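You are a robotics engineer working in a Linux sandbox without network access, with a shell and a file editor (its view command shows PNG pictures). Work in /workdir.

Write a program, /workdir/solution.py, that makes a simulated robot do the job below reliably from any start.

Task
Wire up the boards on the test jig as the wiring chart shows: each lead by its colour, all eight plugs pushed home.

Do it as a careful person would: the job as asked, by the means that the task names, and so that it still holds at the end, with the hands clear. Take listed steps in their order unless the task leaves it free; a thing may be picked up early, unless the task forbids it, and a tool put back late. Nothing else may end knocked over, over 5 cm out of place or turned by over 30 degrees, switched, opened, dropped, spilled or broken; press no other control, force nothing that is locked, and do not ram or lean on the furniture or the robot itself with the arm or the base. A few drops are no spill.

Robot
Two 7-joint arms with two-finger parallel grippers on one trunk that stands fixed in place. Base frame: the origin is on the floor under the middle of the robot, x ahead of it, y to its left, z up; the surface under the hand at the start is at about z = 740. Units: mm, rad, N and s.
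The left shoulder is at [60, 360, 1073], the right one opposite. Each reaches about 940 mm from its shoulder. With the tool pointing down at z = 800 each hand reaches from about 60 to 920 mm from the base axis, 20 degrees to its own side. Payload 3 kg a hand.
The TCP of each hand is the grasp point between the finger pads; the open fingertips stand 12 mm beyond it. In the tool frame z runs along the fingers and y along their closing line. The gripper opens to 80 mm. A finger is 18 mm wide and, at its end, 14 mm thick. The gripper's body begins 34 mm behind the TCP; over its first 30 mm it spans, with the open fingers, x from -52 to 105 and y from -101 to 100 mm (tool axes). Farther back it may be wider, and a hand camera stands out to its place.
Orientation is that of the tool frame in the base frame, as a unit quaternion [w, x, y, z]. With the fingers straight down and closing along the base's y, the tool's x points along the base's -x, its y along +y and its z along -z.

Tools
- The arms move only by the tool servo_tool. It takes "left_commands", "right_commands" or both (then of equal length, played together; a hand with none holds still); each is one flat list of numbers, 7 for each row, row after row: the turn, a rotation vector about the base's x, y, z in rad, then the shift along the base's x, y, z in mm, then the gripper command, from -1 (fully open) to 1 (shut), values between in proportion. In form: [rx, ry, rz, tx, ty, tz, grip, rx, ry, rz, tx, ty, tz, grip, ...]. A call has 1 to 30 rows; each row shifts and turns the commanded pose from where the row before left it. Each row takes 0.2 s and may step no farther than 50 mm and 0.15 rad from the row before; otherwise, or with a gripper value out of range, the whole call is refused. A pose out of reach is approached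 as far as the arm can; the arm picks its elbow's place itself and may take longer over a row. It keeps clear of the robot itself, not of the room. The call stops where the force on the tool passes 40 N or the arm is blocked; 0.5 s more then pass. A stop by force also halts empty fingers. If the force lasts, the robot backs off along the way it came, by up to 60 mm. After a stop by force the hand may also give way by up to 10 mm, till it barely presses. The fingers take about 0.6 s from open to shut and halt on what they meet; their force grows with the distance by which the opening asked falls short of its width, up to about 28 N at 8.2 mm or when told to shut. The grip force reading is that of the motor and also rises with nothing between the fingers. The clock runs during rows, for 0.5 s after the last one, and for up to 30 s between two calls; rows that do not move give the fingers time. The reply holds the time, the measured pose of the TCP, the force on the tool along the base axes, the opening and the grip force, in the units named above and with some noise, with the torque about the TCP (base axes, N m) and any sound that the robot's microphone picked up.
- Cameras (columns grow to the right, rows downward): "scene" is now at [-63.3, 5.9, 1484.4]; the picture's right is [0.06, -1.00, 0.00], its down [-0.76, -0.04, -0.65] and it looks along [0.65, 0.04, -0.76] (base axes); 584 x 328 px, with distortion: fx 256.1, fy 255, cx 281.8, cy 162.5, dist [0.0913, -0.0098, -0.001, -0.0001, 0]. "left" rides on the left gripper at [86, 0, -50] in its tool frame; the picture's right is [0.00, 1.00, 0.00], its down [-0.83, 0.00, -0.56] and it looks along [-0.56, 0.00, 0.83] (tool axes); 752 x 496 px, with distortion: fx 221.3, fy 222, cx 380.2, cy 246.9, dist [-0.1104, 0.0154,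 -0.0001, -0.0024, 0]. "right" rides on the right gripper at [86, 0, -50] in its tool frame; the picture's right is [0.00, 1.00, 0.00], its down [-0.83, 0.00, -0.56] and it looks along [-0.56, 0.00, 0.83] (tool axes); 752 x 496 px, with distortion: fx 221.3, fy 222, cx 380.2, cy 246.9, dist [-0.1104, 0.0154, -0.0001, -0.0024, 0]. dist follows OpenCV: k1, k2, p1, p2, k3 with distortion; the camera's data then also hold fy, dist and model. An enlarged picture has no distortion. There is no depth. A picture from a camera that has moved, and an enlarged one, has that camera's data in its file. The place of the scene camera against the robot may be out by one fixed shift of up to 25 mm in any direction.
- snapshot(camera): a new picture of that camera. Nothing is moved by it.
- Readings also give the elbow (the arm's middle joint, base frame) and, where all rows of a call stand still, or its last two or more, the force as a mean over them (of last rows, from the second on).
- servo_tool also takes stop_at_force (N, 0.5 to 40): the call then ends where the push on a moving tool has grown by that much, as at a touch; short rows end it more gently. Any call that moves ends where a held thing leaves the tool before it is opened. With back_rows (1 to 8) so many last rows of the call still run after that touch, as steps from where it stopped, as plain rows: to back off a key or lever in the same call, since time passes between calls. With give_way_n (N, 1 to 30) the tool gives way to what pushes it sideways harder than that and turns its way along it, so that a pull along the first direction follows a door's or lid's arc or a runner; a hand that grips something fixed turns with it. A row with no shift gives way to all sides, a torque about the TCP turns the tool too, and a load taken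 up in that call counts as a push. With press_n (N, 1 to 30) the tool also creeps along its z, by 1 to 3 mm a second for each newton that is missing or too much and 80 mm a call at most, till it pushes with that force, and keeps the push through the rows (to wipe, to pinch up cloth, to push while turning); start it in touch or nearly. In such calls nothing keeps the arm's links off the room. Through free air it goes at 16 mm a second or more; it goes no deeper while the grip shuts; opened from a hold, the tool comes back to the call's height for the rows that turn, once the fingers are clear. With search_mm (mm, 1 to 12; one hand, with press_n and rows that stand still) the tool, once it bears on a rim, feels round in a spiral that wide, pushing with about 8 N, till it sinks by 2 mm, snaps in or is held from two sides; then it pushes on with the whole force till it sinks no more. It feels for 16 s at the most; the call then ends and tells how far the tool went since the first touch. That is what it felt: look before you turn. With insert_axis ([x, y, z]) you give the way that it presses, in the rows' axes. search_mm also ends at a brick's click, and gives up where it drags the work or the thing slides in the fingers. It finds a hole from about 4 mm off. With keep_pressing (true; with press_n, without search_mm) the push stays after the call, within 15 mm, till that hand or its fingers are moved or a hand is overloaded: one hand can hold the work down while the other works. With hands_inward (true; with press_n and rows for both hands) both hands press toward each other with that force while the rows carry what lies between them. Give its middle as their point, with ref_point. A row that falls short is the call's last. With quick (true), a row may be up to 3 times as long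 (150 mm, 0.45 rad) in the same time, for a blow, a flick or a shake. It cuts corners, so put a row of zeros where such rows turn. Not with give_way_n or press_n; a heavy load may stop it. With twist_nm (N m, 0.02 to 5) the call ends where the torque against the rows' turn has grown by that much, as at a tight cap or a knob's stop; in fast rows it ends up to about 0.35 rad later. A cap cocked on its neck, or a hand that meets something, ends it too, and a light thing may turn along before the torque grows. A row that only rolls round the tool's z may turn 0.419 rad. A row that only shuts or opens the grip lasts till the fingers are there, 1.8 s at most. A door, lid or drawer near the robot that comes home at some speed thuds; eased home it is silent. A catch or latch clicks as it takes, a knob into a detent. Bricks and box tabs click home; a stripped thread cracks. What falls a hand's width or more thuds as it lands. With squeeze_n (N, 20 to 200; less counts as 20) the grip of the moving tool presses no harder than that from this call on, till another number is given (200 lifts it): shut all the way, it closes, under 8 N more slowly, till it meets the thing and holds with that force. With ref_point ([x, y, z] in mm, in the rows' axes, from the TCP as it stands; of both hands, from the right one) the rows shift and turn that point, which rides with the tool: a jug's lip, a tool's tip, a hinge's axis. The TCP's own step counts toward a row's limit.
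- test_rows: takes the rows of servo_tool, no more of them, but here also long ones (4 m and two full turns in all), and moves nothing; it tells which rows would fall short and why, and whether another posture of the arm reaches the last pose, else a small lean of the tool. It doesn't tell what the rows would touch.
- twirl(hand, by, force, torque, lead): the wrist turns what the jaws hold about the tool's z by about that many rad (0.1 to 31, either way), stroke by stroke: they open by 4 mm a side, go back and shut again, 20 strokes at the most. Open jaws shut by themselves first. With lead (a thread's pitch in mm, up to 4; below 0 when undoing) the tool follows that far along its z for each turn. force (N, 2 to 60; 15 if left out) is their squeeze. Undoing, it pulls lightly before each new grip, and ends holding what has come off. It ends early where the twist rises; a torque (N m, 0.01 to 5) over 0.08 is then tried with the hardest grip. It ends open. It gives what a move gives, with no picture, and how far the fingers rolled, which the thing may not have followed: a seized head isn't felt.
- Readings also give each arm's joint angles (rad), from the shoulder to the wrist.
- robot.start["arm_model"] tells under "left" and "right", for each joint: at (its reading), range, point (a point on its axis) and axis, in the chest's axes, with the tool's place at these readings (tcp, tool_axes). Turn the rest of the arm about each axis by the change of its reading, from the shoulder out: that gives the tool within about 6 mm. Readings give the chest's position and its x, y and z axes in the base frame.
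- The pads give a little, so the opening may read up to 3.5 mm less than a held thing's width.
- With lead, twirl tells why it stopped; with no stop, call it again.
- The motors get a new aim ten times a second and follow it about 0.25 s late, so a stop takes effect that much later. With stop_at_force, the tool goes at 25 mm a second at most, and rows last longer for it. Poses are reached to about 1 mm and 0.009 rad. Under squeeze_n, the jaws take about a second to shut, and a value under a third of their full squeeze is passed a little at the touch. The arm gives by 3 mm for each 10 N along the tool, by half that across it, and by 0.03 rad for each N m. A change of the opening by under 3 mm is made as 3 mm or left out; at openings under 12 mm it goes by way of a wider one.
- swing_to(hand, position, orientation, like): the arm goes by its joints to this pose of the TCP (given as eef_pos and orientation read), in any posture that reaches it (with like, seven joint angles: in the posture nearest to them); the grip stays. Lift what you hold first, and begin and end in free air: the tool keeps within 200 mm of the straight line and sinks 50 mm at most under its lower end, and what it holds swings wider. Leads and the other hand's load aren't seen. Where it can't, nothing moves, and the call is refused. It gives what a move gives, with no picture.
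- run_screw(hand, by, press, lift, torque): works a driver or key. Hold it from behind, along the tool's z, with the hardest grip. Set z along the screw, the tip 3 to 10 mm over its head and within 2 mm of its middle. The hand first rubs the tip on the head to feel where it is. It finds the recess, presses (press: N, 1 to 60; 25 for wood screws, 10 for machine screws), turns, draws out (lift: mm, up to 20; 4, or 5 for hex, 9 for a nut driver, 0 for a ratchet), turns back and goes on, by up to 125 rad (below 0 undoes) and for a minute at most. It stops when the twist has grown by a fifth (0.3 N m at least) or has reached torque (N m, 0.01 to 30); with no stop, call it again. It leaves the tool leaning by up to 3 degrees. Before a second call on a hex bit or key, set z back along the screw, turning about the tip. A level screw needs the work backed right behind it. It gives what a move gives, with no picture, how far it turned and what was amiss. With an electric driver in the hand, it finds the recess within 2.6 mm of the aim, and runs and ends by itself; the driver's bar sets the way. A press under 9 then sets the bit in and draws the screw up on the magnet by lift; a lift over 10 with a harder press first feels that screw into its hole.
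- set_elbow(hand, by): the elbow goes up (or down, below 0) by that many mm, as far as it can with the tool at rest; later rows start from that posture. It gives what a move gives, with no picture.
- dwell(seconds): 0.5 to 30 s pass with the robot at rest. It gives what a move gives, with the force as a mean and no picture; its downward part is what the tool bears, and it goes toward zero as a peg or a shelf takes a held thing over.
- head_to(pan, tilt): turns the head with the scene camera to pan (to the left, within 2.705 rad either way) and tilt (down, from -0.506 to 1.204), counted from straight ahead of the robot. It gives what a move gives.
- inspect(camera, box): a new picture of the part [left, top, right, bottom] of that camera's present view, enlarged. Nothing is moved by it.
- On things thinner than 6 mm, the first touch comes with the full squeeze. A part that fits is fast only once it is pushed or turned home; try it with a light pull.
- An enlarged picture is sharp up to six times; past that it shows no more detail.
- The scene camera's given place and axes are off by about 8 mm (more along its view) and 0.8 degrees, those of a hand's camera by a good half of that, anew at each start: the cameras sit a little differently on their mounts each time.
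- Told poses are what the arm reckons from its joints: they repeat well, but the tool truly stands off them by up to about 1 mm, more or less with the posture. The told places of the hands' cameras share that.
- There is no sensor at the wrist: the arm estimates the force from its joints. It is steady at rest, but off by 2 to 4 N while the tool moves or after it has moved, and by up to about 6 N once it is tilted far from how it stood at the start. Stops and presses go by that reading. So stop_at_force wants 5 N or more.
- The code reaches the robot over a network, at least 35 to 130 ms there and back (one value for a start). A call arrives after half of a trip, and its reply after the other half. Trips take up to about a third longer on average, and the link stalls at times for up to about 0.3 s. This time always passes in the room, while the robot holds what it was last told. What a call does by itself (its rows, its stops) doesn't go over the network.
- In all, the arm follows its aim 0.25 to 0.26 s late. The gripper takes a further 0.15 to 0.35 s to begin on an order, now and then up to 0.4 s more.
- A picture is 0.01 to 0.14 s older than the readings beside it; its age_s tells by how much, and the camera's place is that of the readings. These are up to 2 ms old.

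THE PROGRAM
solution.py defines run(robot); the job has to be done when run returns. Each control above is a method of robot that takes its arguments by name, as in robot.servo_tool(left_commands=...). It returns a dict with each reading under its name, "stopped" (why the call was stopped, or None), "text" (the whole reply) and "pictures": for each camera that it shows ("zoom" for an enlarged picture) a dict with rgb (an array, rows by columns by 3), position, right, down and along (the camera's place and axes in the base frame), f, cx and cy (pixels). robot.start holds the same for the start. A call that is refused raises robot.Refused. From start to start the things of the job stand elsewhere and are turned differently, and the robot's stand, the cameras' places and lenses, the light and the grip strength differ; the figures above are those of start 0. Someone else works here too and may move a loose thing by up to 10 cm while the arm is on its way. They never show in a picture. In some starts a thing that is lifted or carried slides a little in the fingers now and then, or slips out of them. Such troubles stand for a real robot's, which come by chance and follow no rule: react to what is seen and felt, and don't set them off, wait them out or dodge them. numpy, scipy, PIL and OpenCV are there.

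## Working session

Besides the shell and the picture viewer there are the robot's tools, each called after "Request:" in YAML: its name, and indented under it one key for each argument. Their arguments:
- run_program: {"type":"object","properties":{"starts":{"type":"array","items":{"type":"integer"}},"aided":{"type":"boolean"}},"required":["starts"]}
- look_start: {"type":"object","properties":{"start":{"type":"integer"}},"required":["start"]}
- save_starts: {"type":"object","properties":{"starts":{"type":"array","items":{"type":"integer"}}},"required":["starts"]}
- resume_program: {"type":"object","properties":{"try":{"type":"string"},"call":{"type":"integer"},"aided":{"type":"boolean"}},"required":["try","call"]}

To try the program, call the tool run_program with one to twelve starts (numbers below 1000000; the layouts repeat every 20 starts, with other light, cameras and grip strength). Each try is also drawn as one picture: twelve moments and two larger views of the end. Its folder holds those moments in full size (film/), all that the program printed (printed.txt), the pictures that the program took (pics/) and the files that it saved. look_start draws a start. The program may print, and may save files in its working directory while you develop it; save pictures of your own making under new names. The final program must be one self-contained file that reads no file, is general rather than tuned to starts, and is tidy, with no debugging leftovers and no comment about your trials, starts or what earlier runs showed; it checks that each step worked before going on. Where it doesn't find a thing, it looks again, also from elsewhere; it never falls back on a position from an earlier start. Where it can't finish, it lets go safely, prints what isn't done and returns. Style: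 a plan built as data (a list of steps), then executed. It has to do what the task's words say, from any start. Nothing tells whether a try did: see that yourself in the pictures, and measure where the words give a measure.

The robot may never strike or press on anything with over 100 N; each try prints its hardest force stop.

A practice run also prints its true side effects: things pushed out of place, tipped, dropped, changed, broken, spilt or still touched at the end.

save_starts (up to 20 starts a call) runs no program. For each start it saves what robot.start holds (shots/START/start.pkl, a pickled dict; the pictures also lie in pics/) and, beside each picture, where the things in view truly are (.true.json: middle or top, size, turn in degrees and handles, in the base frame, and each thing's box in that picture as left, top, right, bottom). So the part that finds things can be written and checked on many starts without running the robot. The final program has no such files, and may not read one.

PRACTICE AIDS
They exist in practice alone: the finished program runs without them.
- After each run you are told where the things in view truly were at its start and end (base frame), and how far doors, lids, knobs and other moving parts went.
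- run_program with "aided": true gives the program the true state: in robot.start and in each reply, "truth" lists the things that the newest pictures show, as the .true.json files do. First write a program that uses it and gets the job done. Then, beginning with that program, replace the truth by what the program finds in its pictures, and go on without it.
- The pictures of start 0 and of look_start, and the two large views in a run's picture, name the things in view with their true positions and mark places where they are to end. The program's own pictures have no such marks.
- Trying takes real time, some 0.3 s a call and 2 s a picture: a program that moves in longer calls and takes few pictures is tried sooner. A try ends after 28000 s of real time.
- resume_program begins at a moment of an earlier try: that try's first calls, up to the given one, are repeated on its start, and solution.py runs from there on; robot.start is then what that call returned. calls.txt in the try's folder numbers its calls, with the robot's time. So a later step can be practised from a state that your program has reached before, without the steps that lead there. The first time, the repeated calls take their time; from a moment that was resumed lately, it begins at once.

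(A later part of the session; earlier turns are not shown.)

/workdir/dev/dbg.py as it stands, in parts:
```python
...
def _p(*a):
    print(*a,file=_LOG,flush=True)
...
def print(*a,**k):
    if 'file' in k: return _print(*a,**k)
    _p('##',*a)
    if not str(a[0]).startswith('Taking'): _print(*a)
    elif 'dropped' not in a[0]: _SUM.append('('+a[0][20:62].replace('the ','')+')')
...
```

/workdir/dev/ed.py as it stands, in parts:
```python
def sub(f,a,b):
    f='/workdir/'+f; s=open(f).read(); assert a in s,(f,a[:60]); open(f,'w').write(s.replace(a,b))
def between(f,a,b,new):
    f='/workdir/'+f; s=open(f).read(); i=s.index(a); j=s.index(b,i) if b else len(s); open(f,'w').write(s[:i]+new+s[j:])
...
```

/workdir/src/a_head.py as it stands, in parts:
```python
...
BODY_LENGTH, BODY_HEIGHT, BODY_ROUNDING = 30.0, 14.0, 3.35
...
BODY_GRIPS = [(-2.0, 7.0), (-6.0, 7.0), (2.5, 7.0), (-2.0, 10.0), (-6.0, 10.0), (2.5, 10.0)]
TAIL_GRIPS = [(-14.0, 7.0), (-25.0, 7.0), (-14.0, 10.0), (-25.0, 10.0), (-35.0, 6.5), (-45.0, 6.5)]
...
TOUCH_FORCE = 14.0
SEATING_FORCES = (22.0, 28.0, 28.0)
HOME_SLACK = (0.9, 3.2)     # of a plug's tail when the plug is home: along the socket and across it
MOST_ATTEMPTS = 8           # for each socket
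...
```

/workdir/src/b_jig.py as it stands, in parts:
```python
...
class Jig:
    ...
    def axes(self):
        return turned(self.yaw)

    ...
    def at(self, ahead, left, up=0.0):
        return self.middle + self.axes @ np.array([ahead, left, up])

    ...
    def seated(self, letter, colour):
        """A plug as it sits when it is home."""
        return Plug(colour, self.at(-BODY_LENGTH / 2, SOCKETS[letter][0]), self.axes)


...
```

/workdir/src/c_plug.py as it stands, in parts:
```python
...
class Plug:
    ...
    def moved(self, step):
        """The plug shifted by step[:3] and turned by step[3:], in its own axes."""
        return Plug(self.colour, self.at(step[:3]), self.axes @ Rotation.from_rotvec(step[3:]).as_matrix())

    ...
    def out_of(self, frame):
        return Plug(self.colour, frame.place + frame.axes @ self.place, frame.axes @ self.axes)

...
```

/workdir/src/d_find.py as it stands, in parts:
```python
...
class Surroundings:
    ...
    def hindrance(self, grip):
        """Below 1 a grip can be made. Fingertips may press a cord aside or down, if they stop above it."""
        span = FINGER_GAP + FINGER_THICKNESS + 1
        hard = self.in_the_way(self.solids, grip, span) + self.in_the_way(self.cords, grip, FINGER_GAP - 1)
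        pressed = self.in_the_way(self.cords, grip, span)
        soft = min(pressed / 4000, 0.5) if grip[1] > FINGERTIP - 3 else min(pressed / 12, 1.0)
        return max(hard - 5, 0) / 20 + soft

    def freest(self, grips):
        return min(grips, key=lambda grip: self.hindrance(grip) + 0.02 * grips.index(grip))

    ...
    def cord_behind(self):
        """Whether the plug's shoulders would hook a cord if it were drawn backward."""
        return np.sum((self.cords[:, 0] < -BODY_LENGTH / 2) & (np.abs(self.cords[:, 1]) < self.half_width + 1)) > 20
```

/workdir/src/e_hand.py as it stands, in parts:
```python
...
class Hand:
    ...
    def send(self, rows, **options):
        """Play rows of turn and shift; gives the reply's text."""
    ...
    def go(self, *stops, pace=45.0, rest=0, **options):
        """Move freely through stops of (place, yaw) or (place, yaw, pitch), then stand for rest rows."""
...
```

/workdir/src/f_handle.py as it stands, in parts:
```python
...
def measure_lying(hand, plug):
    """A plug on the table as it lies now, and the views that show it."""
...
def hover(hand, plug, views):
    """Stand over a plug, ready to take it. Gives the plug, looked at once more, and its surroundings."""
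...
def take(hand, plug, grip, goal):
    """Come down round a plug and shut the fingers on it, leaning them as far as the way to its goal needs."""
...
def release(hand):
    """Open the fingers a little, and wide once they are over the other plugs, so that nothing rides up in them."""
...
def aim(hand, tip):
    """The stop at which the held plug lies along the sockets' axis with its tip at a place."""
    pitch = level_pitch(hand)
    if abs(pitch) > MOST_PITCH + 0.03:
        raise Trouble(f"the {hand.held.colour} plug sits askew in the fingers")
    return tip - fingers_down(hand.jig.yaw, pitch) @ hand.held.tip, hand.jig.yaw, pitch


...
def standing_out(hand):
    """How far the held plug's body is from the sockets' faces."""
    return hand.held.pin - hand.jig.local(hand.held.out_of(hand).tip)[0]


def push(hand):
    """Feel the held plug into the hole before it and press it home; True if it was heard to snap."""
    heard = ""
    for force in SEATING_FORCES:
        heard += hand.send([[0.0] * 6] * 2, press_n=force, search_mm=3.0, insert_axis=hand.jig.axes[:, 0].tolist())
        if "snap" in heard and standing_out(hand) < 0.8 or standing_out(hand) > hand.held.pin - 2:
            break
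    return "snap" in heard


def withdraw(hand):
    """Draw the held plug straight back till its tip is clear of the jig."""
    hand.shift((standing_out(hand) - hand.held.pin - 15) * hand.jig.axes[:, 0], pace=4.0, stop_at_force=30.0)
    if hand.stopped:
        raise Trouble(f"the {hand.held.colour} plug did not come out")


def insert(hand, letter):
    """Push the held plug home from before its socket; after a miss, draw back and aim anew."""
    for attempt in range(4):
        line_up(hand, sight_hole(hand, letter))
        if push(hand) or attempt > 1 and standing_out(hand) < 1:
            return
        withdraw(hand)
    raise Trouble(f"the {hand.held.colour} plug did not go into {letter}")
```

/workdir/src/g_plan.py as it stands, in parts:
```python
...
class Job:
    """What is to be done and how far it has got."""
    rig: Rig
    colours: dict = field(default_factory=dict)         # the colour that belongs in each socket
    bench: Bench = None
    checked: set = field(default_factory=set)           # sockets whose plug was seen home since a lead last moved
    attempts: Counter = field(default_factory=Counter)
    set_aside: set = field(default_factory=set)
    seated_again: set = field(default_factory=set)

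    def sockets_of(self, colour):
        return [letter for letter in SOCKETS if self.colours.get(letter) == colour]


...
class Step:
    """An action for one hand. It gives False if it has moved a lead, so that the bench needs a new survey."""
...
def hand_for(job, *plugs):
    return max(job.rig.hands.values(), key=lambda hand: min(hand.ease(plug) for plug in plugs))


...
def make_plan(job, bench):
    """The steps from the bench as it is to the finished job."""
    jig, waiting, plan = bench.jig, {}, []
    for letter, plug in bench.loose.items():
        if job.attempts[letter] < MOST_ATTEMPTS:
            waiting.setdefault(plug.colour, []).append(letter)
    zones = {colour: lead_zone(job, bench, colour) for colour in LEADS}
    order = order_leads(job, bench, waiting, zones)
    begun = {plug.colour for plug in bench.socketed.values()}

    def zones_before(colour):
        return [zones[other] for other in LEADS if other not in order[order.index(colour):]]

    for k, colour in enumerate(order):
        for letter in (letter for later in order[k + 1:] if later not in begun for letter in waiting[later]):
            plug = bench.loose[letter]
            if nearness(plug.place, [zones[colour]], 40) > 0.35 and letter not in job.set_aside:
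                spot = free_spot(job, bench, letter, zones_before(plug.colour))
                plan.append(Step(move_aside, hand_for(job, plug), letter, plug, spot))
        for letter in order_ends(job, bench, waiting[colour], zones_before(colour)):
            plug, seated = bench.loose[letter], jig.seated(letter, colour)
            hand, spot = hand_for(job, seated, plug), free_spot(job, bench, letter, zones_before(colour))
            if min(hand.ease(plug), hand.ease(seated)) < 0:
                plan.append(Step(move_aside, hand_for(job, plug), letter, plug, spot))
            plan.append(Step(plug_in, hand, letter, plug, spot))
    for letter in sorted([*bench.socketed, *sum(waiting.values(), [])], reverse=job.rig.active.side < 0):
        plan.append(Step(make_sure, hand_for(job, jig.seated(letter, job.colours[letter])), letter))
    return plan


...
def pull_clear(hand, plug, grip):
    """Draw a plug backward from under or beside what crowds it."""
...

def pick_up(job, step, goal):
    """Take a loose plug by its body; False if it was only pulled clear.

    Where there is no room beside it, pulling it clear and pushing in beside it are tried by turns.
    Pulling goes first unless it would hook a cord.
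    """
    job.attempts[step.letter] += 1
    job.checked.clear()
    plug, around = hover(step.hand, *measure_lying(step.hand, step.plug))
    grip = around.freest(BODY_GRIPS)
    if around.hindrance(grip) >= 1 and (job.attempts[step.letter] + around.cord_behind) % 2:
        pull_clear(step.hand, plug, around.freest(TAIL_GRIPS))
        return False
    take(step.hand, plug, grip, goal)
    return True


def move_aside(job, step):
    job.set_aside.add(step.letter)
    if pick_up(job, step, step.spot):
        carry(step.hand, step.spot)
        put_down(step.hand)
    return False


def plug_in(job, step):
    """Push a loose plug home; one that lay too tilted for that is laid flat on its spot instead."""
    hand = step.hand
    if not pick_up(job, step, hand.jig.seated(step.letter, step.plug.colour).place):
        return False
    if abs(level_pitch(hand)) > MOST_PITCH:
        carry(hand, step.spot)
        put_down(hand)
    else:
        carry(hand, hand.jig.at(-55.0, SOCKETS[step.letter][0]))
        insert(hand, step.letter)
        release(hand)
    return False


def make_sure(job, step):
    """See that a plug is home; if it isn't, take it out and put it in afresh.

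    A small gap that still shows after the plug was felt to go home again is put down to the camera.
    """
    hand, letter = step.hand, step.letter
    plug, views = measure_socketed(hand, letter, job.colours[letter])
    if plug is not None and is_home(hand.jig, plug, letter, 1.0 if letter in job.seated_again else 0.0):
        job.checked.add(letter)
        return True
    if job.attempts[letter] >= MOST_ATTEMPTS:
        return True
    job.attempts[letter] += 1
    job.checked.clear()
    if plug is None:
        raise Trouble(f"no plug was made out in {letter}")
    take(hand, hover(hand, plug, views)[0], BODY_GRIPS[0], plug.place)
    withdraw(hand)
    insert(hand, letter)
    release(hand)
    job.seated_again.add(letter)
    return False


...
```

View /workdir/dev/sheet.png

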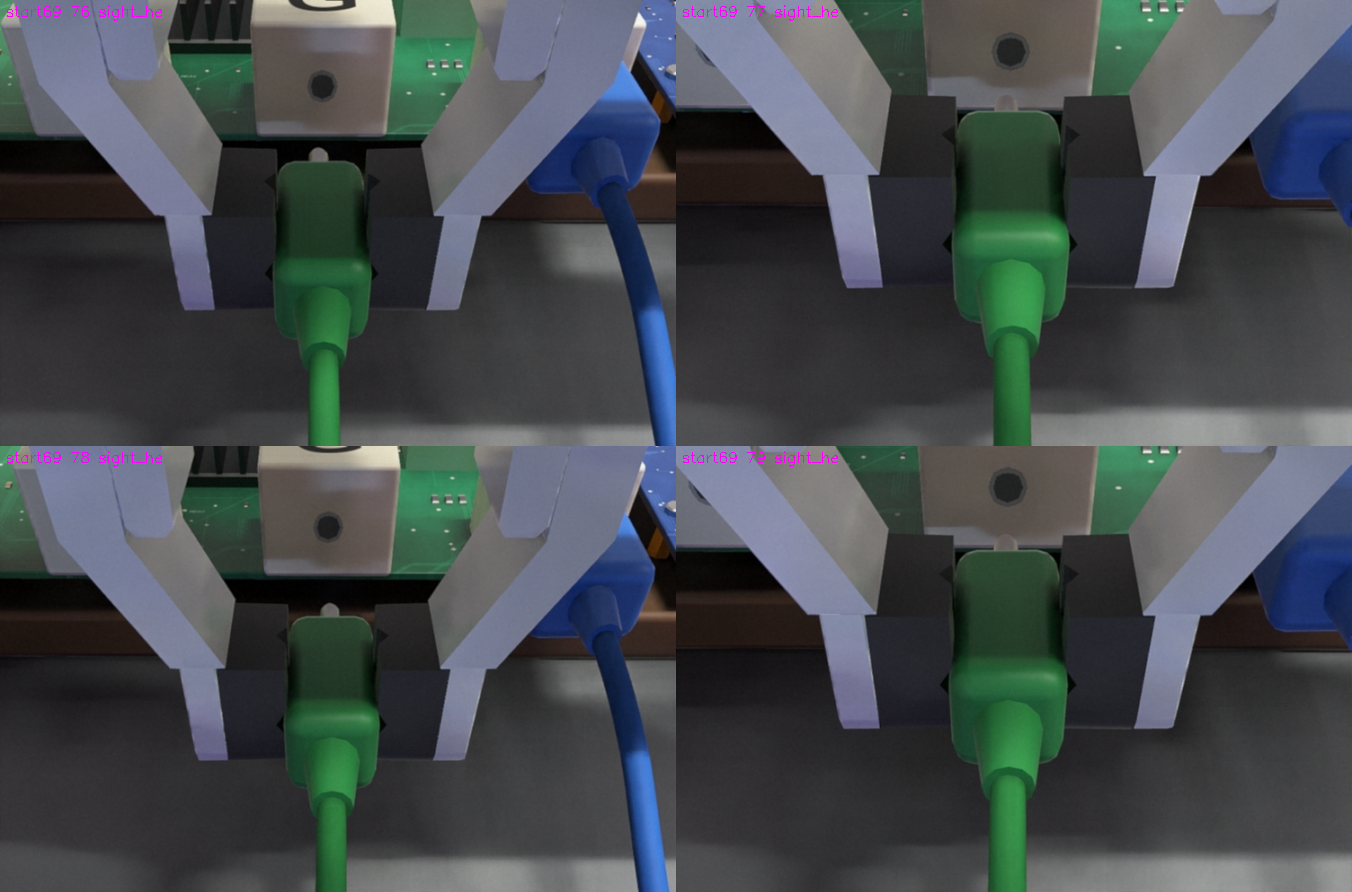

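```bash
cat /workdir/src/c_plug.py; cd /workdir/runs; cat > ../dev/pitchstat.py <<'E'
import re,glob,sys,numpy as np
for d in sorted(glob.glob('/workdir/runs/02[2-9]_start*')+glob.glob('/workdir/runs/03*_start*')):
    if len(sys.argv)>1 and not any(a in d for a in sys.argv[1:]): continue
    try: L=open(d+'/log.txt').read().split('\n')
    except: continue
    out={'l':[],'r':[]}; lean=0; mounts=[]
    for l in L:
        if l.startswith('    jig'): mounts.append(re.findall(r'\[([^\]]*)\]',l)[1])
        if l.startswith('STEP'): w=l.split(); let=w[2]; hand=w[3][0]; ps=[]
        if l.startswith('    hover'): hp=float(re.search(r' p(-?\d+)',l).group(1))
        if l.startswith('    took'): lean=np.degrees(float(re.search(r'\) (-?[\d.]+)',l).group(1)))
        if l.startswith('    held'): ps.append(float(l.split('pitch')[1])+lean)
        if l.startswith('    push'):
            out[hand].append(f"{let}{ps[-1]:.0f}"+('' if 'True' in l else '!'))
    print(d.split('/')[-1],'L',' '.join(out['l']),'| R',' '.join(out['r']),'|',[m.split()[-1] for m in mounts])
E
python3 ../dev/pitchstat.py
```

```text
# ---------------------------------------------------------------- seeing the leads

def colour_masks(rgb, leeway=0.0):
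    """For each lead, the pixels that have its colour; with leeway up to 1, also washed-out ones."""
    smooth = cv2.GaussianBlur(rgb.astype(np.float32), (0, 0), 0.8)
    hue, saturation, value = cv2.split(cv2.cvtColor(smooth, cv2.COLOR_RGB2HSV))
    masks = {}
    for colour, lead in LEADS.items():
        masks[colour] = ((hue >= lead["hue"][0] - 3 * leeway) & (hue <= lead["hue"][1])
                         & (saturation > lead["vivid"] - 0.11 * leeway) & (saturation * value > 11 - 3 * leeway))
    return masks


@dataclass
class Plug:
    """The middle of a plug's body and its axes: x toward the pin, z up."""
    colour: str
    place: np.ndarray
    axes: np.ndarray

    @property
    def yaw(self):
        return heading(self.axes[:, 0])

    @property
    def pitch(self):
        return float(np.arcsin(self.axes[2, 0]))

    @property
    def width(self):
        return LEADS[self.colour]["width"]

    @property
    def pin(self):
        return LEADS[self.colour]["pin"]

    @property
    def tip(self):
        return self.at([BODY_LENGTH / 2 + self.pin, 0.0, 0.0])

    def at(self, points):
        return self.place + np.asarray(points, float) @ self.axes.T

    def moved(self, step):
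        """The plug shifted by step[:3] and turned by step[3:], in its own axes."""
        return Plug(self.colour, self.at(step[:3]), self.axes @ Rotation.from_rotvec(step[3:]).as_matrix())

    def within(self, frame):
        """The plug as told in a frame that has a place and axes."""
        return Plug(self.colour, (self.place - frame.place) @ frame.axes, frame.axes.T @ self.axes)

    def out_of(self, frame):
        return Plug(self.colour, frame.place + frame.axes @ self.place, frame.axes @ self.axes)

    def parts(self):
        """Points on its body, its sleeve and the start of its cord, in its own axes."""
        around = np.linspace(0, 2 * np.pi, 24, endpoint=False)
        ring = np.stack([np.zeros(24), np.cos(around), np.sin(around)], 1)
        ball = np.concatenate([ring * np.cos(a) + [np.sin(a), 0, 0] for a in np.linspace(-np.pi / 2, np.pi / 2, 13)])
        core = np.array([BODY_LENGTH, self.width, BODY_HEIGHT]) / 2 - BODY_ROUNDING
        corners = np.array([[x, y, z] for x in (-1, 1) for y in (-1, 1) for z in (-1, 1)])
        body = np.concatenate([c * core + BODY_ROUNDING * ball[np.all(ball * c > -1e-6, 1)] for c in corners])
        rear = np.array([-BODY_LENGTH / 2, 0, 0])
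        end = rear - [SLEEVE_LENGTH, 0, 0]
        sleeve = np.concatenate([rear + SLEEVE_RADII[0] * ring, end + SLEEVE_RADII[1] * ring])
        cord = np.concatenate([end + CORD_RADIUS * ring, end - [12, 0, 0] + 1.4 * CORD_RADIUS * ring])
        return body, sleeve, cord


def outline(view, plug):
    """Points along a plug's outline in a view (in the plug's axes) and their outward normals."""
    parts = plug.parts()
    pixels = [view.project(plug.at(part)).astype(np.float32) for part in parts]
    hulls = [cv2.convexHull(p, returnPoints=False)[:, 0] for p in pixels]
    scale = view.scale(plug.place)
    points, normals = [], []
    for k in (0, 1):
        ring = np.append(hulls[k], hulls[k][0])
        edges = np.diff(pixels[k][ring], axis=0)
        lengths = np.hypot(*edges.T) + 1e-9
        run = np.append(0, np.cumsum(lengths))
        marks = np.arange(0.3, run[-1] - 1e-3, 0.7 * scale)
        edge = np.searchsorted(run, marks) - 1
        share = ((marks - run[edge]) / lengths[edge])[:, None]
        point = parts[k][ring[edge]] * (1 - share) + parts[k][ring[edge + 1]] * share
        pixel = view.project(plug.at(point))
        normal = edges[edge][:, ::-1] * [1, -1] / lengths[edge, None]
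        normal *= np.sign(np.sum(normal * (pixel - pixels[k].mean(0)), 1))[:, None]
        clear = [all(cv2.pointPolygonTest(pixels[o][hulls[o]], tuple(p), True) < -0.6 * scale
                     for o in range(3) if o != k) for p in pixel]
        points.append(point[clear])
        normals.append(normal[clear])
    return np.concatenate(points), np.concatenate(normals)


def find_edges(view, plug, points, normals, reach):
    """How far along its normal each outline point lies from the colour's edge; NaN where there is none."""
    scale = view.scale(plug.place)
    band = max(int(0.8 * scale), 3)
    steps = np.arange(-int(reach * scale) - band - 3, int(reach * scale) + band + 4)
    lines = (view.project(plug.at(points))[:, None] + steps[:, None] * normals[:, None]).astype(np.float32)

    def along(image):
        return cv2.remap(image.astype(np.float32), lines[..., 0], lines[..., 1], cv2.INTER_LINEAR,
                         borderValue=float("nan"))

    own, rgb = along(view.masks[plug.colour]), along(view.rgb)
    other = along(sum(mask for colour, mask in view.masks.items() if colour != plug.colour))
    total = np.cumsum(np.nan_to_num(own, nan=0.5), 1)
    at = np.arange(band + 3, len(steps) - band - 3)
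    fall = (2 * total[:, at] - total[:, at - band] - total[:, at + band]) / band
    best = np.argmax(fall - 0.25 * np.abs(steps[at]) / steps[-1], 1)
    found = np.full(len(points), np.nan)
    for i, k in enumerate(at[best]):
        if fall[i, best[i]] < 0.7 or not other[i, k:k + band + 1].mean() < 0.5:
            continue
        profile = rgb[i, k - 5:k + 7]
        chroma = profile - profile.mean(1, keepdims=True)
        inside, outside = chroma[:2].mean(0), chroma[-2:].mean(0)
        share = (chroma - outside) @ (inside - outside) / (np.sum((inside - outside) ** 2) + 1e-6)
        found[i] = steps[k] - 5.5 + np.clip(share, 0, 1).sum()
    return found


def fit_plug(views, guess, slack, usable=None):
    """Fit a plug's outline to the views. slack is how far it may lie from the guess in each of its
    six ways; usable(points) picks the outline points that count. Gives the plug and the share of
    its outline that was found in place.
    """
    slack = np.asarray(slack, float)
    step, agreement = np.zeros(6), 0.0
    for reach in (4.0, 4.0, 2.0, 1.5, 1.0, 0.8):
        plug, edges = guess.moved(step), []
        for view in views:
            points, normals = outline(view, plug)
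            keep = view.shows(plug.at(points), 3)
            if usable is not None:
                keep &= usable(plug.at(points))
            points, normals = points[keep], normals[keep]
            if len(points) < 12:
                return guess, 0.0
            offsets = find_edges(view, plug, points, normals, reach)
            target = np.sum(view.project(plug.at(points)) * normals, 1) + offsets
            edges.append((view, points, normals, target))

        def misses(values):
            trial = guess.moved(values)
            return np.concatenate([
                (np.sum(view.project(trial.at(points)) * normals, 1) - target) / view.scale(plug.place)
                for view, points, normals, target in edges])

        def residuals(values):
            miss = np.nan_to_num(misses(values))
            soft = np.sign(miss) * np.sqrt(np.log1p((miss / (0.2 * reach)) ** 2)) * 0.2 * reach
            return np.concatenate([soft / 0.5, values / slack])

        step = least_squares(residuals, step, x_scale=[1, 1, 1, 0.05, 0.05, 0.05], max_nfev=15).x
        tolerance = 0.35 + 0.7 / views[0].scale(plug.place)
        agreement = float(np.mean(np.abs(np.nan_to_num(misses(step), nan=9.0)) < tolerance))
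    return guess.moved(step), agreement


def best_fit(views, guesses, slack, usable=None):
    """The best of the fits from several guesses; a good one ends the search."""
    fits = []
    for guess in guesses:
        fits.append(fit_plug(views, guess, slack, usable))
        if fits[-1][1] > 0.85:
            break
    return max(fits, key=lambda fit: fit[1])


022_start35 L E1 D0 C1 A1 | R J0 H0 G1 K1 | ['0.9', '-5.']
022_start44 L C1 A1 D2 E1 | R J0 H1 K0 G1 | ['3.', '6.8']
022_start45 L C-1 E1 A-0 D0 C5 | R J0 H0 G0 K0 | ['0.9', '8.2']
022_start53 L E1 D0 C0 A0 | R J0 H1 G6 K-0 | ['-4.7', '-5.8']
022_start56 L E0 D1 A0 C-0 | R J0 H0 G0 K0 | ['-4.9', '9.8']
022_start57 L D0 E0 C1 A3 | R J0 H0 G1 K1 | ['2.6', '-4.']
022_start59 L D0 E-3 C1 A1 | R H-0 J1 G2 K1 | ['10.1', '6.2']
022_start66 L E3 D1 C-0 A0 | R H0 J0 G1 K0 | ['7.2', '4.3']
023_start40 L E1 D1 C1 A2 | R H1 J0 G0 K1 | ['5.9', '1.8']
023_start41 L D1 E0 C0 A1 | R J0 H1 G-1 K3 | ['-4.5', '11.4']
023_start42 L D2 E1 C1 G1 | R J0 H0 K-0 | ['11.7', '13.4']
023_start43 L H3! H-1 C1 A0 D1 | R J1 G1 K2 | ['3.9', '5.8']
023_start47 L D0 E0 C-0 A0 | R J0 H-1 G1 K2 | ['-6.7', '-3.5']
023_start48 L E1 D1 C0 A1 | R J-0 H0 G4 K0 | ['-0.2', '-6.8']
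024_start49 L D0 E1 C1 A1 G1 | R J-0 H3 K0 | ['-6.9', '1.4']
024_start50 L E1 D0 C1 A-1 | R H0 J1 K0 G0 | ['-15.7', '-3.']
024_start52 L D1 E2 C1 A0 | R J0 H1 G1 K-0 J5 | ['0.4', '6.4']
024_start54 L E2 D1 C0 A0 | R J1 H0 G0 K0 | ['1.', '-4.9']
024_start58 L E1 D1 C1 A0 | R J0 H1 G1 K1 | ['-3.1', '9.6']
024_start62 L A1 C-1 D1 E1 G2 | R J0 H0 K0 | ['-4.8', '-3.6']
024_start71 L E2 D1 C0 A4 | R J-0 H0 G0 K0 | ['4.5', '0.5']
024_start77 L D1 E1 C1 A1 | R J1 H0 G1 K1 | ['-1.4', '2.7']
026_start55 L E0 D1 C0 A1 | R J0 H0 G1 K0 | ['-0.1', '-0.5']
026_start64 L C0 A-0 D1 E1 | R J0 H8 K1 G1 | ['-4.7', '5.2']
026_start65 L C-1 E1 D-2 A-0 C4 | R J0 H0 G-0 K0 | ['6.7', '-2.8']
026_start72 L E1 D0 C1 A1 | R J1 H1 G2 K1 | ['-1.3', '-0.9']
026_start73 L E1 D0 C0 A-0 | R J-0 H-0 G0 K1 | ['8.3', '4.9']
026_start76 L E0 D0 A2 C0 | R J-0 H-2 G1 K0 | ['0.7', '5.9']
026_start79 L D1 E-1 C1 A1 | R J-0 H0 G1 K1 | ['0.1', '-1.']
026_start86 L E1 D0 C2 A0 | R H0! H-3 J0 G1 K0 H-1 K0 K0 K0 K1 K-1 K0 J-1 J-2 J-2 J-3! J-7 J-0 J-1 J-0 H1 H0 | ['-2.7', '-1.']
028_start60 L E1 D1 C0 A1 | R J0 H1 G0 K0 | ['-4.1', '3.3']
028_start61 L C0 A0 D1 E0 | R J-0 H0 G0 K0 | ['4.5', '-4.5']
028_start63 L E1 D0 C1 A1 | R J1 H1 G0 K0 | ['-1.3', '2.7']
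028_start67 L E1 D1 C0 A1 | R J-0 H1 G2 K1 | ['-1.5', '-13.9']
028_start68 L D1 E1 C0 A0 | R J0 H-0 G1 K0 | ['3.8', '-2.8']
028_start69 L E1 D2 C5 A1 G2! G6! | R J-0 H-0 K2 H0 G1 | ['-8.3', '-1.8']
028_start70 L E0 D1 C0 A0 | R J0 H1 K0 G1 | ['6.4', '0.6']
028_start86 L E1 D1 C1 A1 | R H2 J1 G1 K1 | ['-2.6', '-3.5']
```

```bash
cd /workdir/runs; cat > ../dev/crowd.py <<'E'
import re,glob,sys,numpy as np
for d in sorted(glob.glob('/workdir/runs/01[6-9]_start*')+glob.glob('/workdir/runs/0[2-9]*_start*')):
    if len(sys.argv)>1 and not any(a in d for a in sys.argv[1:]): continue
    try: T=open(d+'/log.txt').read()
    except: continue
    for s in T.split('STEP ')[1:]:
        m=re.search(r'hover .*\[([^\]]*)\] (True|False)',s)
        if not m or s.startswith('make_sure'): continue
        h=np.array(m.group(1).split(),float)
        if len(h)!=12 or h[:6].min()<1: continue
        tr=re.search(r'## Taking stock again: (.{0,45})',s)
        print(d.split('/')[-1],s.split()[1],f'body {h[:6].min():.1f} tail {h[6:].min():.1f}#{h[6:].argmin()}',m.group(2),'PULL' if 'PULL' in s else 'FORCE','took' if 'took' in s else '', tr.group(1) if tr else '', 'POP' if 'pop' in s else '')
E
python3 ../dev/crowd.py
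```

```text
019_start11 C body 14.3 tail 12.8#3 True FORCE took the yellow plug did not go into C 
019_start11 C body 14.1 tail 1.0#4 True PULL took  
019_start4 H body 4.3 tail 0.0#1 False PULL took  
019_start9 G body 12.1 tail 0.0#4 True PULL took  
020_start16 A body 1.9 tail 0.5#3 False PULL took  
020_start19 J body 8.7 tail 1.2#5 True PULL took  
020_start31 C body 14.3 tail 13.8#3 True FORCE took  POP
021_start24 H body 5.2 tail 0.0#1 False PULL took  
021_start25 D body 8.9 tail 0.0#1 False FORCE took  
021_start36 A body 2.7 tail 0.0#3 False PULL took  
021_start36 H body 2.8 tail 0.0#3 False FORCE took the right hand was stopped: stopped in row 3  
021_start36 H body 1.5 tail 0.0#1 False PULL took  
021_start37 J body 66.5 tail 1.0#3 False PULL took  
021_start37 J body 201.2 tail 1.3#3 True PULL took  POP
021_start37 J body 71.9 tail 5.6#4 True FORCE  the right hand was stopped: stopped in row 1  
021_start37 H body 62.0 tail 1.9#4 True PULL took  
021_start37 J body 3.1 tail 29.0#2 True PULL  the fingers met something over the blue plug 
021_start37 J body 28.7 tail 81.0#2 True FORCE  the right hand was stopped: stopped in row 1  
021_start37 J body 32.4 tail 89.2#2 True PULL  the right hand was stopped: stopped in row 1  
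021_start37 J body 28.4 tail 85.0#2 True FORCE  the right hand was stopped: stopped in row 1  
021_start39 E body 45.1 tail 0.0#4 False PULL took  
021_start39 J body 9.6 tail 4.2#5 True PULL took  POP
021_start39 H body 1.6 tail 0.0#1 False FORCE took  
022_start44 H body 6.2 tail 0.0#1 False PULL took  
022_start53 H body 15.8 tail 0.0#3 False PULL took  
022_start56 A body 3.2 tail 0.0#3 False PULL took  
024_start49 G body 10.0 tail 0.0#1 False FORCE took dropped 
026_start64 H body 4.0 tail 0.0#1 False PULL took  
026_start73 J body 1.2 tail 0.0#4 True FORCE took  
026_start76 A body 4.6 tail 0.0#3 False PULL took  
028_start69 G body 10.9 tail 0.0#1 False FORCE  the fingers met something over the green plug 
028_start69 G body 1.6 tail 0.0#1 False PULL took  
028_start69 G body 84.7 tail 0.1#3 True FORCE  the right hand was stopped: stopped in row 1  
028_start69 G body 106.1 tail 0.1#3 False FORCE  the fingers met something over the green plug POP
028_start69 H body 2.3 tail 12.4#5 True PULL  the fingers met something over the blue plug 
028_start69 H body 9.6 tail 13.3#5 True FORCE  the fingers met something over the blue plug 
028_start69 H body 11.2 tail 13.2#5 True PULL took  
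```

```bash
cd /workdir/dev; cat ed.py; cat > e1.py <<'E'
exec(open('ed.py').read())
sub(A,'''SEATING_FORCES = (22.0, 28.0, 28.0)
''','''PUSHES = ((0.0, 22.0), (0.0, 28.0), (0.05, 28.0), (-0.1, 28.0))     # how far the plug is rocked first; the force
''')
between(F,'def push(hand):','def withdraw(hand):','''def push(hand):
    """Feel the held plug into the hole before it and press it home, rocking a pin that binds; True at a snap."""
    heard = ""
    for rocking, force in PUSHES:
        if rocking:
            pin = hand.held.out_of(hand).at([(BODY_LENGTH + hand.held.pin) / 2, 0.0, 0.0])
            hand.send([[*-rocking * hand.jig.axes[:, 1], 0.0, 0.0, 0.0]], ref_point=(pin - hand.place).tolist())
        heard += hand.send([[0.0] * 6] * 2, press_n=force, search_mm=3.0, insert_axis=hand.jig.axes[:, 0].tolist())
        if "snap" in heard and (rocking or standing_out(hand) < 0.8) or standing_out(hand) > hand.held.pin - 2:
            break
    return "snap" in heard


''')
sub(D,'''        return np.sum((self.cords[:, 0] < -BODY_LENGTH / 2) & (np.abs(self.cords[:, 1]) < self.half_width + 1)) > 20
''','''        x, y, z = self.cords.T
        return np.sum((x < -BODY_LENGTH / 2) & (np.abs(y) < self.half_width + 1) & (z < BODY_HEIGHT)) > 20
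''')
sub(G,'''    set_aside: set = field(default_factory=set)
    seated_again: set = field(default_factory=set)
''','''    crowdings: Counter = field(default_factory=Counter)     # attempts that found no room for the fingers
    seatings: Counter = field(default_factory=Counter)      # attempts in which the plug was felt to go home
    set_aside: set = field(default_factory=set)
''')
between(G,'def pick_up(job, step, goal):','def move_aside(job, step):','''def pick_up(job, step, goal):
    """Take a loose plug by its body; False if it was only pulled clear.

    Where there is little room beside it, pulling it clear and pushing in beside it are tried by turns.
    Pulling goes first unless it would hook a cord.
    """
    job.attempts[step.letter] += 1
    job.checked.clear()
    plug, around = hover(step.hand, *measure_lying(step.hand, step.plug))
    body, tail = around.freest(BODY_GRIPS), around.freest(TAIL_GRIPS)
    if around.hindrance(body) >= 1:
        job.crowdings[step.letter] += 1
        if around.hindrance(body) > around.hindrance(tail) + 20 or (job.crowdings[step.letter] + around.cord_behind) % 2:
            pull_clear(step.hand, plug, tail)
            return False
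    take(step.hand, plug, body, goal)
    return True


def seat(job, step):
    insert(step.hand, step.letter)
    job.seatings[step.letter] += 1
    release(step.hand)


''')
sub(G,'''        insert(hand, step.letter)
        release(hand)
    return False
''','''        seat(job, step)
    return False
''')
sub(G,'''1.0 if letter in job.seated_again else 0.0''','''1.0 if job.seatings[letter] > 1 else 0.0''')
sub(G,'''    insert(hand, letter)
    release(hand)
    job.seated_again.add(letter)
''','''    seat(job, step)
''')
sub(G,'''    jig, waiting, plan = bench.jig, {}, []
''','''    jig, waiting = bench.jig, {}
''')
sub(G,'''    for k, colour in enumerate(order):
        for letter in (letter for later''','''    def checks(letters):
        return [Step(make_sure, hand_for(job, jig.seated(letter, job.colours[letter])), letter)
                for letter in sorted(letters, reverse=job.rig.active.side < 0)]

    plan = checks(letter for letter in bench.socketed if not job.seatings[letter])
    for k, colour in enumerate(order):
        for letter in (letter for later''')
sub(G,'''    for letter in sorted([*bench.socketed, *sum(waiting.values(), [])], reverse=job.rig.active.side < 0):
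        plan.append(Step(make_sure, hand_for(job, jig.seated(letter, job.colours[letter])), letter))
    return plan
''','''    return plan + checks([*bench.socketed, *sum(waiting.values(), [])])
''')
E
python3 e1.py; cat fault.py; cat mk.sh; awk 'length>120{print FILENAME": "FNR": "length}' ../src/*.py
```

```text
def sub(f,a,b):
    f='/workdir/'+f; s=open(f).read(); assert a in s,(f,a[:60]); open(f,'w').write(s.replace(a,b))
def between(f,a,b,new):
    f='/workdir/'+f; s=open(f).read(); i=s.index(a); j=s.index(b,i) if b else len(s); open(f,'w').write(s[:i]+new+s[j:])
A,B,C,D,E_,F,G,DB='src/a_head.py','src/b_jig.py','src/c_plug.py','src/d_find.py','src/e_hand.py','src/f_handle.py','src/g_plan.py','dev/dbg.py'

# ---- development only: drop plugs on purpose
def _faults():
    G=globals(); st={'rng':None,'n':0}
    def rng(hand):
        if st['rng'] is None: st['rng']=np.random.default_rng(int(hand.rig.robot.start['pictures']['left']['rgb'].astype(np.int64).sum()))
        return st['rng']
    def drop(hand,where):
        st['n']+=1; _SUM.append('DROP'+where); _p('  DROP',where,hand.place)
        hand.set_opening(34); hand.set_opening(0)
    oc,ol=G['carry'],G['line_up']
    def carry(hand,place):
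        r=rng(hand)
        if st['n']<4 and r.random()<0.25:
            f=r.random(); h=hand.jig.table+CARRY_HEIGHT; y=hand.angles[0]
            hand.go((np.append(hand.place[:2],h),y),(np.append((hand.place+f*(place-hand.place))[:2],h),y+f*(hand.jig.yaw-y)),stop_at_force=TOUCH_FORCE)
            drop(hand,'c'); raise Trouble('dropped')
        oc(hand,place)
    def line_up(hand,hole):
        r=rng(hand); u=r.random()
        if st['n']<4 and u<0.1: drop(hand,'s'); raise Trouble('dropped')
        ol(hand,hole)
        if st['n']<4 and u>0.85: drop(hand,'l'); raise Trouble('dropped')
    G['carry'],G['line_up']=carry,line_up
_faults()
#!/bin/bash
# mk.sh extra files...
cd /workdir; cat src/[a-y]_*.py > solution.py; for f in "$@"; do cat $f >> solution.py; done; python3 -m py_compile solution.py && echo built
../src/g_plan.py: 208: 121
```

```bash
cd /workdir/dev; cat > e2.py <<'E'
exec(open('ed.py').read())
sub(F,'''        if rocking:
''','''        if rocking and "snap" not in heard:
''')
sub(F,'''"snap" in heard and (rocking or standing_out(hand) < 0.8) or''','''"snap" in heard and standing_out(hand) < 0.8 or''')
sub(G,'''        if around.hindrance(body) > around.hindrance(tail) + 20 or (job.crowdings[step.letter] + around.cord_behind) % 2:
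''','''        only_way = around.hindrance(body) > around.hindrance(tail) + 20
        if only_way or (job.crowdings[step.letter] + around.cord_behind) % 2:
''')
E
python3 e2.py
cat > fault2.py <<'E'

# ---- development only: misjudge the held plug's pitch on purpose
def _faults2():
    G=globals(); ol=G['line_up']; st={'n':0}
    def line_up(hand,hole):
        ol(hand,hole)
        st['n']+=1; b=np.radians(5.5 if hand.held.colour=='green' else 8)*(1 if (st['n']+int(hand.rig.robot.start['left_eef_pos'][0]))%2 else -1)
        tip=hand.held.tip; p=hand.held.moved([0,0,0,0,-b,0]); p.place=p.place+tip-p.tip; hand.held=p
        _p('  BIAS',np.degrees(b)); _SUM.append('b%+.0f'%np.degrees(b))
        for s in (6.0,3.5): hand.go(aim(hand,hole-s*hand.jig.axes[:,0]),rest=1)
    G['line_up']=line_up
_faults2()
E
./mk.sh dev/dbg.py dev/fault2.py
```

```text
built
```

Request:
run_program:
  starts: [69,51,54]

```text
start 69: the program ran to its end; ended at 1171 s after 551 calls; force stops 0; side effects: none; picture: runs/029_start69/film.png
truly, at the start (base frame, mm): yellow lead middle [482.0, 308.0, 743.0]; yellow plug middle [581.0, 274.0, 747.0], turned -129.0 degrees; yellow plug middle [536.0, 218.0, 747.0], turned -129.0 degrees; orange lead middle [555.0, 143.0, 743.0]; orange plug middle [656.0, 173.0, 747.0], turned -93.0 degrees; orange plug middle [651.0, 101.0, 747.0], turned -93.0 degrees; blue lead middle [520.0, 50.0, 743.0]; blue plug middle [623.0, 30.0, 747.0], turned -121.0 degrees; blue plug middle [586.0, -31.0, 747.0], turned -121.0 degrees; green lead middle [457.0, -150.0, 743.0]; green plug middle [553.0, -102.0, 747.0], turned -83.0 degrees; green plug middle [562.0, -173.0, 747.0], turned -83.0 degrees; cloth middle [599.0,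 -526.0, 760.0], its own corners [[507.0, -492.0, 753.0], [544.0, -540.0, 741.0], [655.0, -621.0, 743.0], [600.0, -452.0, 741.0]], 23% lying open
truly, at the end (base frame, mm): yellow lead middle [589.0, 265.0, 756.0]; yellow plug middle [684.0, 324.0, 771.0], turned -90.0 degrees; yellow plug middle [684.0, 205.0, 772.0], turned -92.0 degrees; orange lead middle [587.0, 127.0, 756.0]; orange plug middle [684.0, 155.0, 771.0], turned -93.0 degrees; orange plug middle [684.0, 96.0, 772.0], turned -90.0 degrees; blue lead middle [587.0, -85.0, 756.0]; blue plug middle [684.0, -48.0, 772.0], turned -90.0 degrees; blue plug middle [684.0, -121.0, 772.0], turned -90.0 degrees; green lead middle [601.0, -105.0, 762.0]; green plug middle [687.0, 0.0, 772.0], turned -89.0 degrees; green plug middle [687.0, -211.0, 772.0], turned -90.0 degrees; cloth middle [599.0, -526.0, 760.0], its own corners [[507.0, -492.0, 753.0], [544.0, -540.0, 741.0], [655.0, -621.0, 743.0], [600.0, -452.0, 741.0]], 23% lying open
All eight plugs are home.
~G J (right hand was stopped: stopped in row) J b-8 H b+8 miss (blue plug sits askew in fingers) H b-8 G pull G b+6 miss b-6 K b+6 miss b-6 E b+8 miss b-8 D b+8 miss b-8 miss b+8 miss b-8 C b+8 miss b-8 miss b+8 miss b-8 A b+8 miss b-8 ?A ?C ?D ?E ?G ?H ?J ?K | t 1168.9 pics 130 elbow 368.2

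start 51: the program ran to its end; ended at 1469 s after 655 calls; force stops 0; side effects: none; picture: runs/029_start51/film.png
truly, at the start (base frame, mm): yellow lead middle [475.0, 169.0, 744.0]; yellow plug middle [549.0, 244.0, 747.0], turned -64.0 degrees; yellow plug middle [579.0, 179.0, 747.0], turned -65.0 degrees; orange lead middle [557.0, 177.0, 743.0]; orange plug middle [651.0, 224.0, 747.0], turned -84.0 degrees; orange plug middle [659.0, 152.0, 747.0], turned -84.0 degrees; blue lead middle [537.0, -11.0, 743.0]; blue plug middle [642.0, -19.0, 747.0], turned -115.0 degrees; blue plug middle [611.0, -85.0, 747.0], turned -115.0 degrees; green lead middle [539.0, -190.0, 743.0]; green plug middle [646.0, -187.0, 747.0], turned -108.0 degrees; green plug middle [624.0, -255.0, 747.0], turned -108.0 degrees; cloth middle [599.0, -576.0, 760.0], its own corners [[507.0, -542.0, 753.0], [544.0, -590.0, 741.0], [655.0, -671.0, 743.0], [600.0, -502.0, 741.0]], 23% lying open; wiring chart middle [898.0, 16.0, 873.0], turned -90.0 degrees
truly, at the end (base frame, mm): yellow lead middle [589.0, 214.0, 756.0]; yellow plug middle [684.0, 274.0, 771.0], turned -91.0 degrees; yellow plug middle [684.0, 154.0, 771.0], turned -90.0 degrees; orange lead middle [587.0, 79.0, 755.0]; orange plug middle [685.0, 104.0, 771.0], turned -90.0 degrees; orange plug middle [684.0, 46.0, 771.0], turned -92.0 degrees; blue lead middle [587.0, -135.0, 756.0]; blue plug middle [684.0, -98.0, 771.0], turned -90.0 degrees; blue plug middle [684.0, -171.0, 772.0], turned -90.0 degrees; green lead middle [601.0, -156.0, 762.0]; green plug middle [687.0, -50.0, 772.0], turned -89.0 degrees; green plug middle [687.0, -261.0, 772.0], turned -91.0 degrees; cloth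 middle [599.0, -576.0, 760.0], its own corners [[507.0, -542.0, 753.0], [544.0, -590.0, 741.0], [655.0, -671.0, 743.0], [600.0, -502.0, 741.0]], 23% lying open
All eight plugs are home.
~G J b+8 miss b-8 H b+8 miss b-8 G b+6 miss (green plug did not come out) ?G b-6 K b+6 miss (green plug did not come out) ?K b-6 ~C E b+8 miss b-8 miss b+8 miss b-8 miss (orange plug did not go into E) E b+8 miss b-8 miss b+8 miss b-8 miss (orange plug did not go into E) D b+8 miss b-8 E b+8 miss b-8 C b+8 miss b-8 A b+8 miss b-8 ?A ?C ?D ?E ?G ?H ?J ?K | t 1466.7 pics 149 elbow 358.2

start 54: the program ran to its end; ended at 1776 s after 757 calls; force stops 0; side effects: none; picture: runs/029_start54/film.png
truly, at the start (base frame, mm): yellow lead middle [548.0, 239.0, 743.0]; yellow plug middle [641.0, 290.0, 747.0], turned -81.0 degrees; yellow plug middle [652.0, 219.0, 747.0], turned -81.0 degrees; orange lead middle [566.0, 120.0, 743.0]; orange plug middle [668.0, 94.0, 747.0], turned -124.0 degrees; orange plug middle [628.0, 34.0, 747.0], turned -124.0 degrees; blue lead middle [534.0, -85.0, 743.0]; blue plug middle [636.0, -59.0, 747.0], turned -96.0 degrees; blue plug middle [629.0, -131.0, 747.0], turned -96.0 degrees; green lead middle [509.0, -256.0, 743.0]; green plug middle [597.0, -195.0, 747.0], turned -74.0 degrees; green plug middle [616.0, -264.0, 747.0], turned -74.0 degrees
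truly, at the end (base frame, mm): yellow lead middle [639.0, 216.0, 755.0]; yellow plug middle [734.0, 275.0, 771.0], turned -92.0 degrees; yellow plug middle [734.0, 154.0, 771.0], turned -91.0 degrees; orange lead middle [637.0, 77.0, 756.0]; orange plug middle [734.0, 105.0, 772.0], turned -92.0 degrees; orange plug middle [734.0, 46.0, 772.0], turned -90.0 degrees; blue lead middle [637.0, -135.0, 756.0]; blue plug middle [734.0, -98.0, 772.0], turned -90.0 degrees; blue plug middle [734.0, -171.0, 771.0], turned -90.0 degrees; green lead middle [652.0, -156.0, 762.0]; green plug middle [737.0, -50.0, 772.0], turned -89.0 degrees; green plug middle [737.0, -261.0, 772.0], turned -90.0 degrees; cloth middle [649.0, -576.0, 760.0], its own corners [[557.0, -542.0, 753.0], [594.0, -590.0, 741.0], [705.0, -671.0, 743.0], [650.0, -502.0, 741.0]], 23% lying open
All eight plugs are home.
~G J b+8 miss b-8 H b+8 miss b-8 miss b+8 miss b-8 G b+6 miss (green plug did not come out) ?G b-6 K b+6 miss (green plug did not come out) ?K b-6 E b+8 miss b-8 miss b+8 miss b-8 D b+8 miss b-8 miss b+8 miss b-8 miss (orange plug did not go into D) D b+8 miss b-8 miss b+8 miss b-8 C b+8 miss b-8 miss b+8 miss b-8 miss (yellow plug did not go into C) C b+8 miss b-8 A b+8 miss b-8 miss b+8 miss b-8 ?A ?C ?D ?E ?G ?H ?J ?K | t 1773.3 pics 160 elbow 372.1
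```

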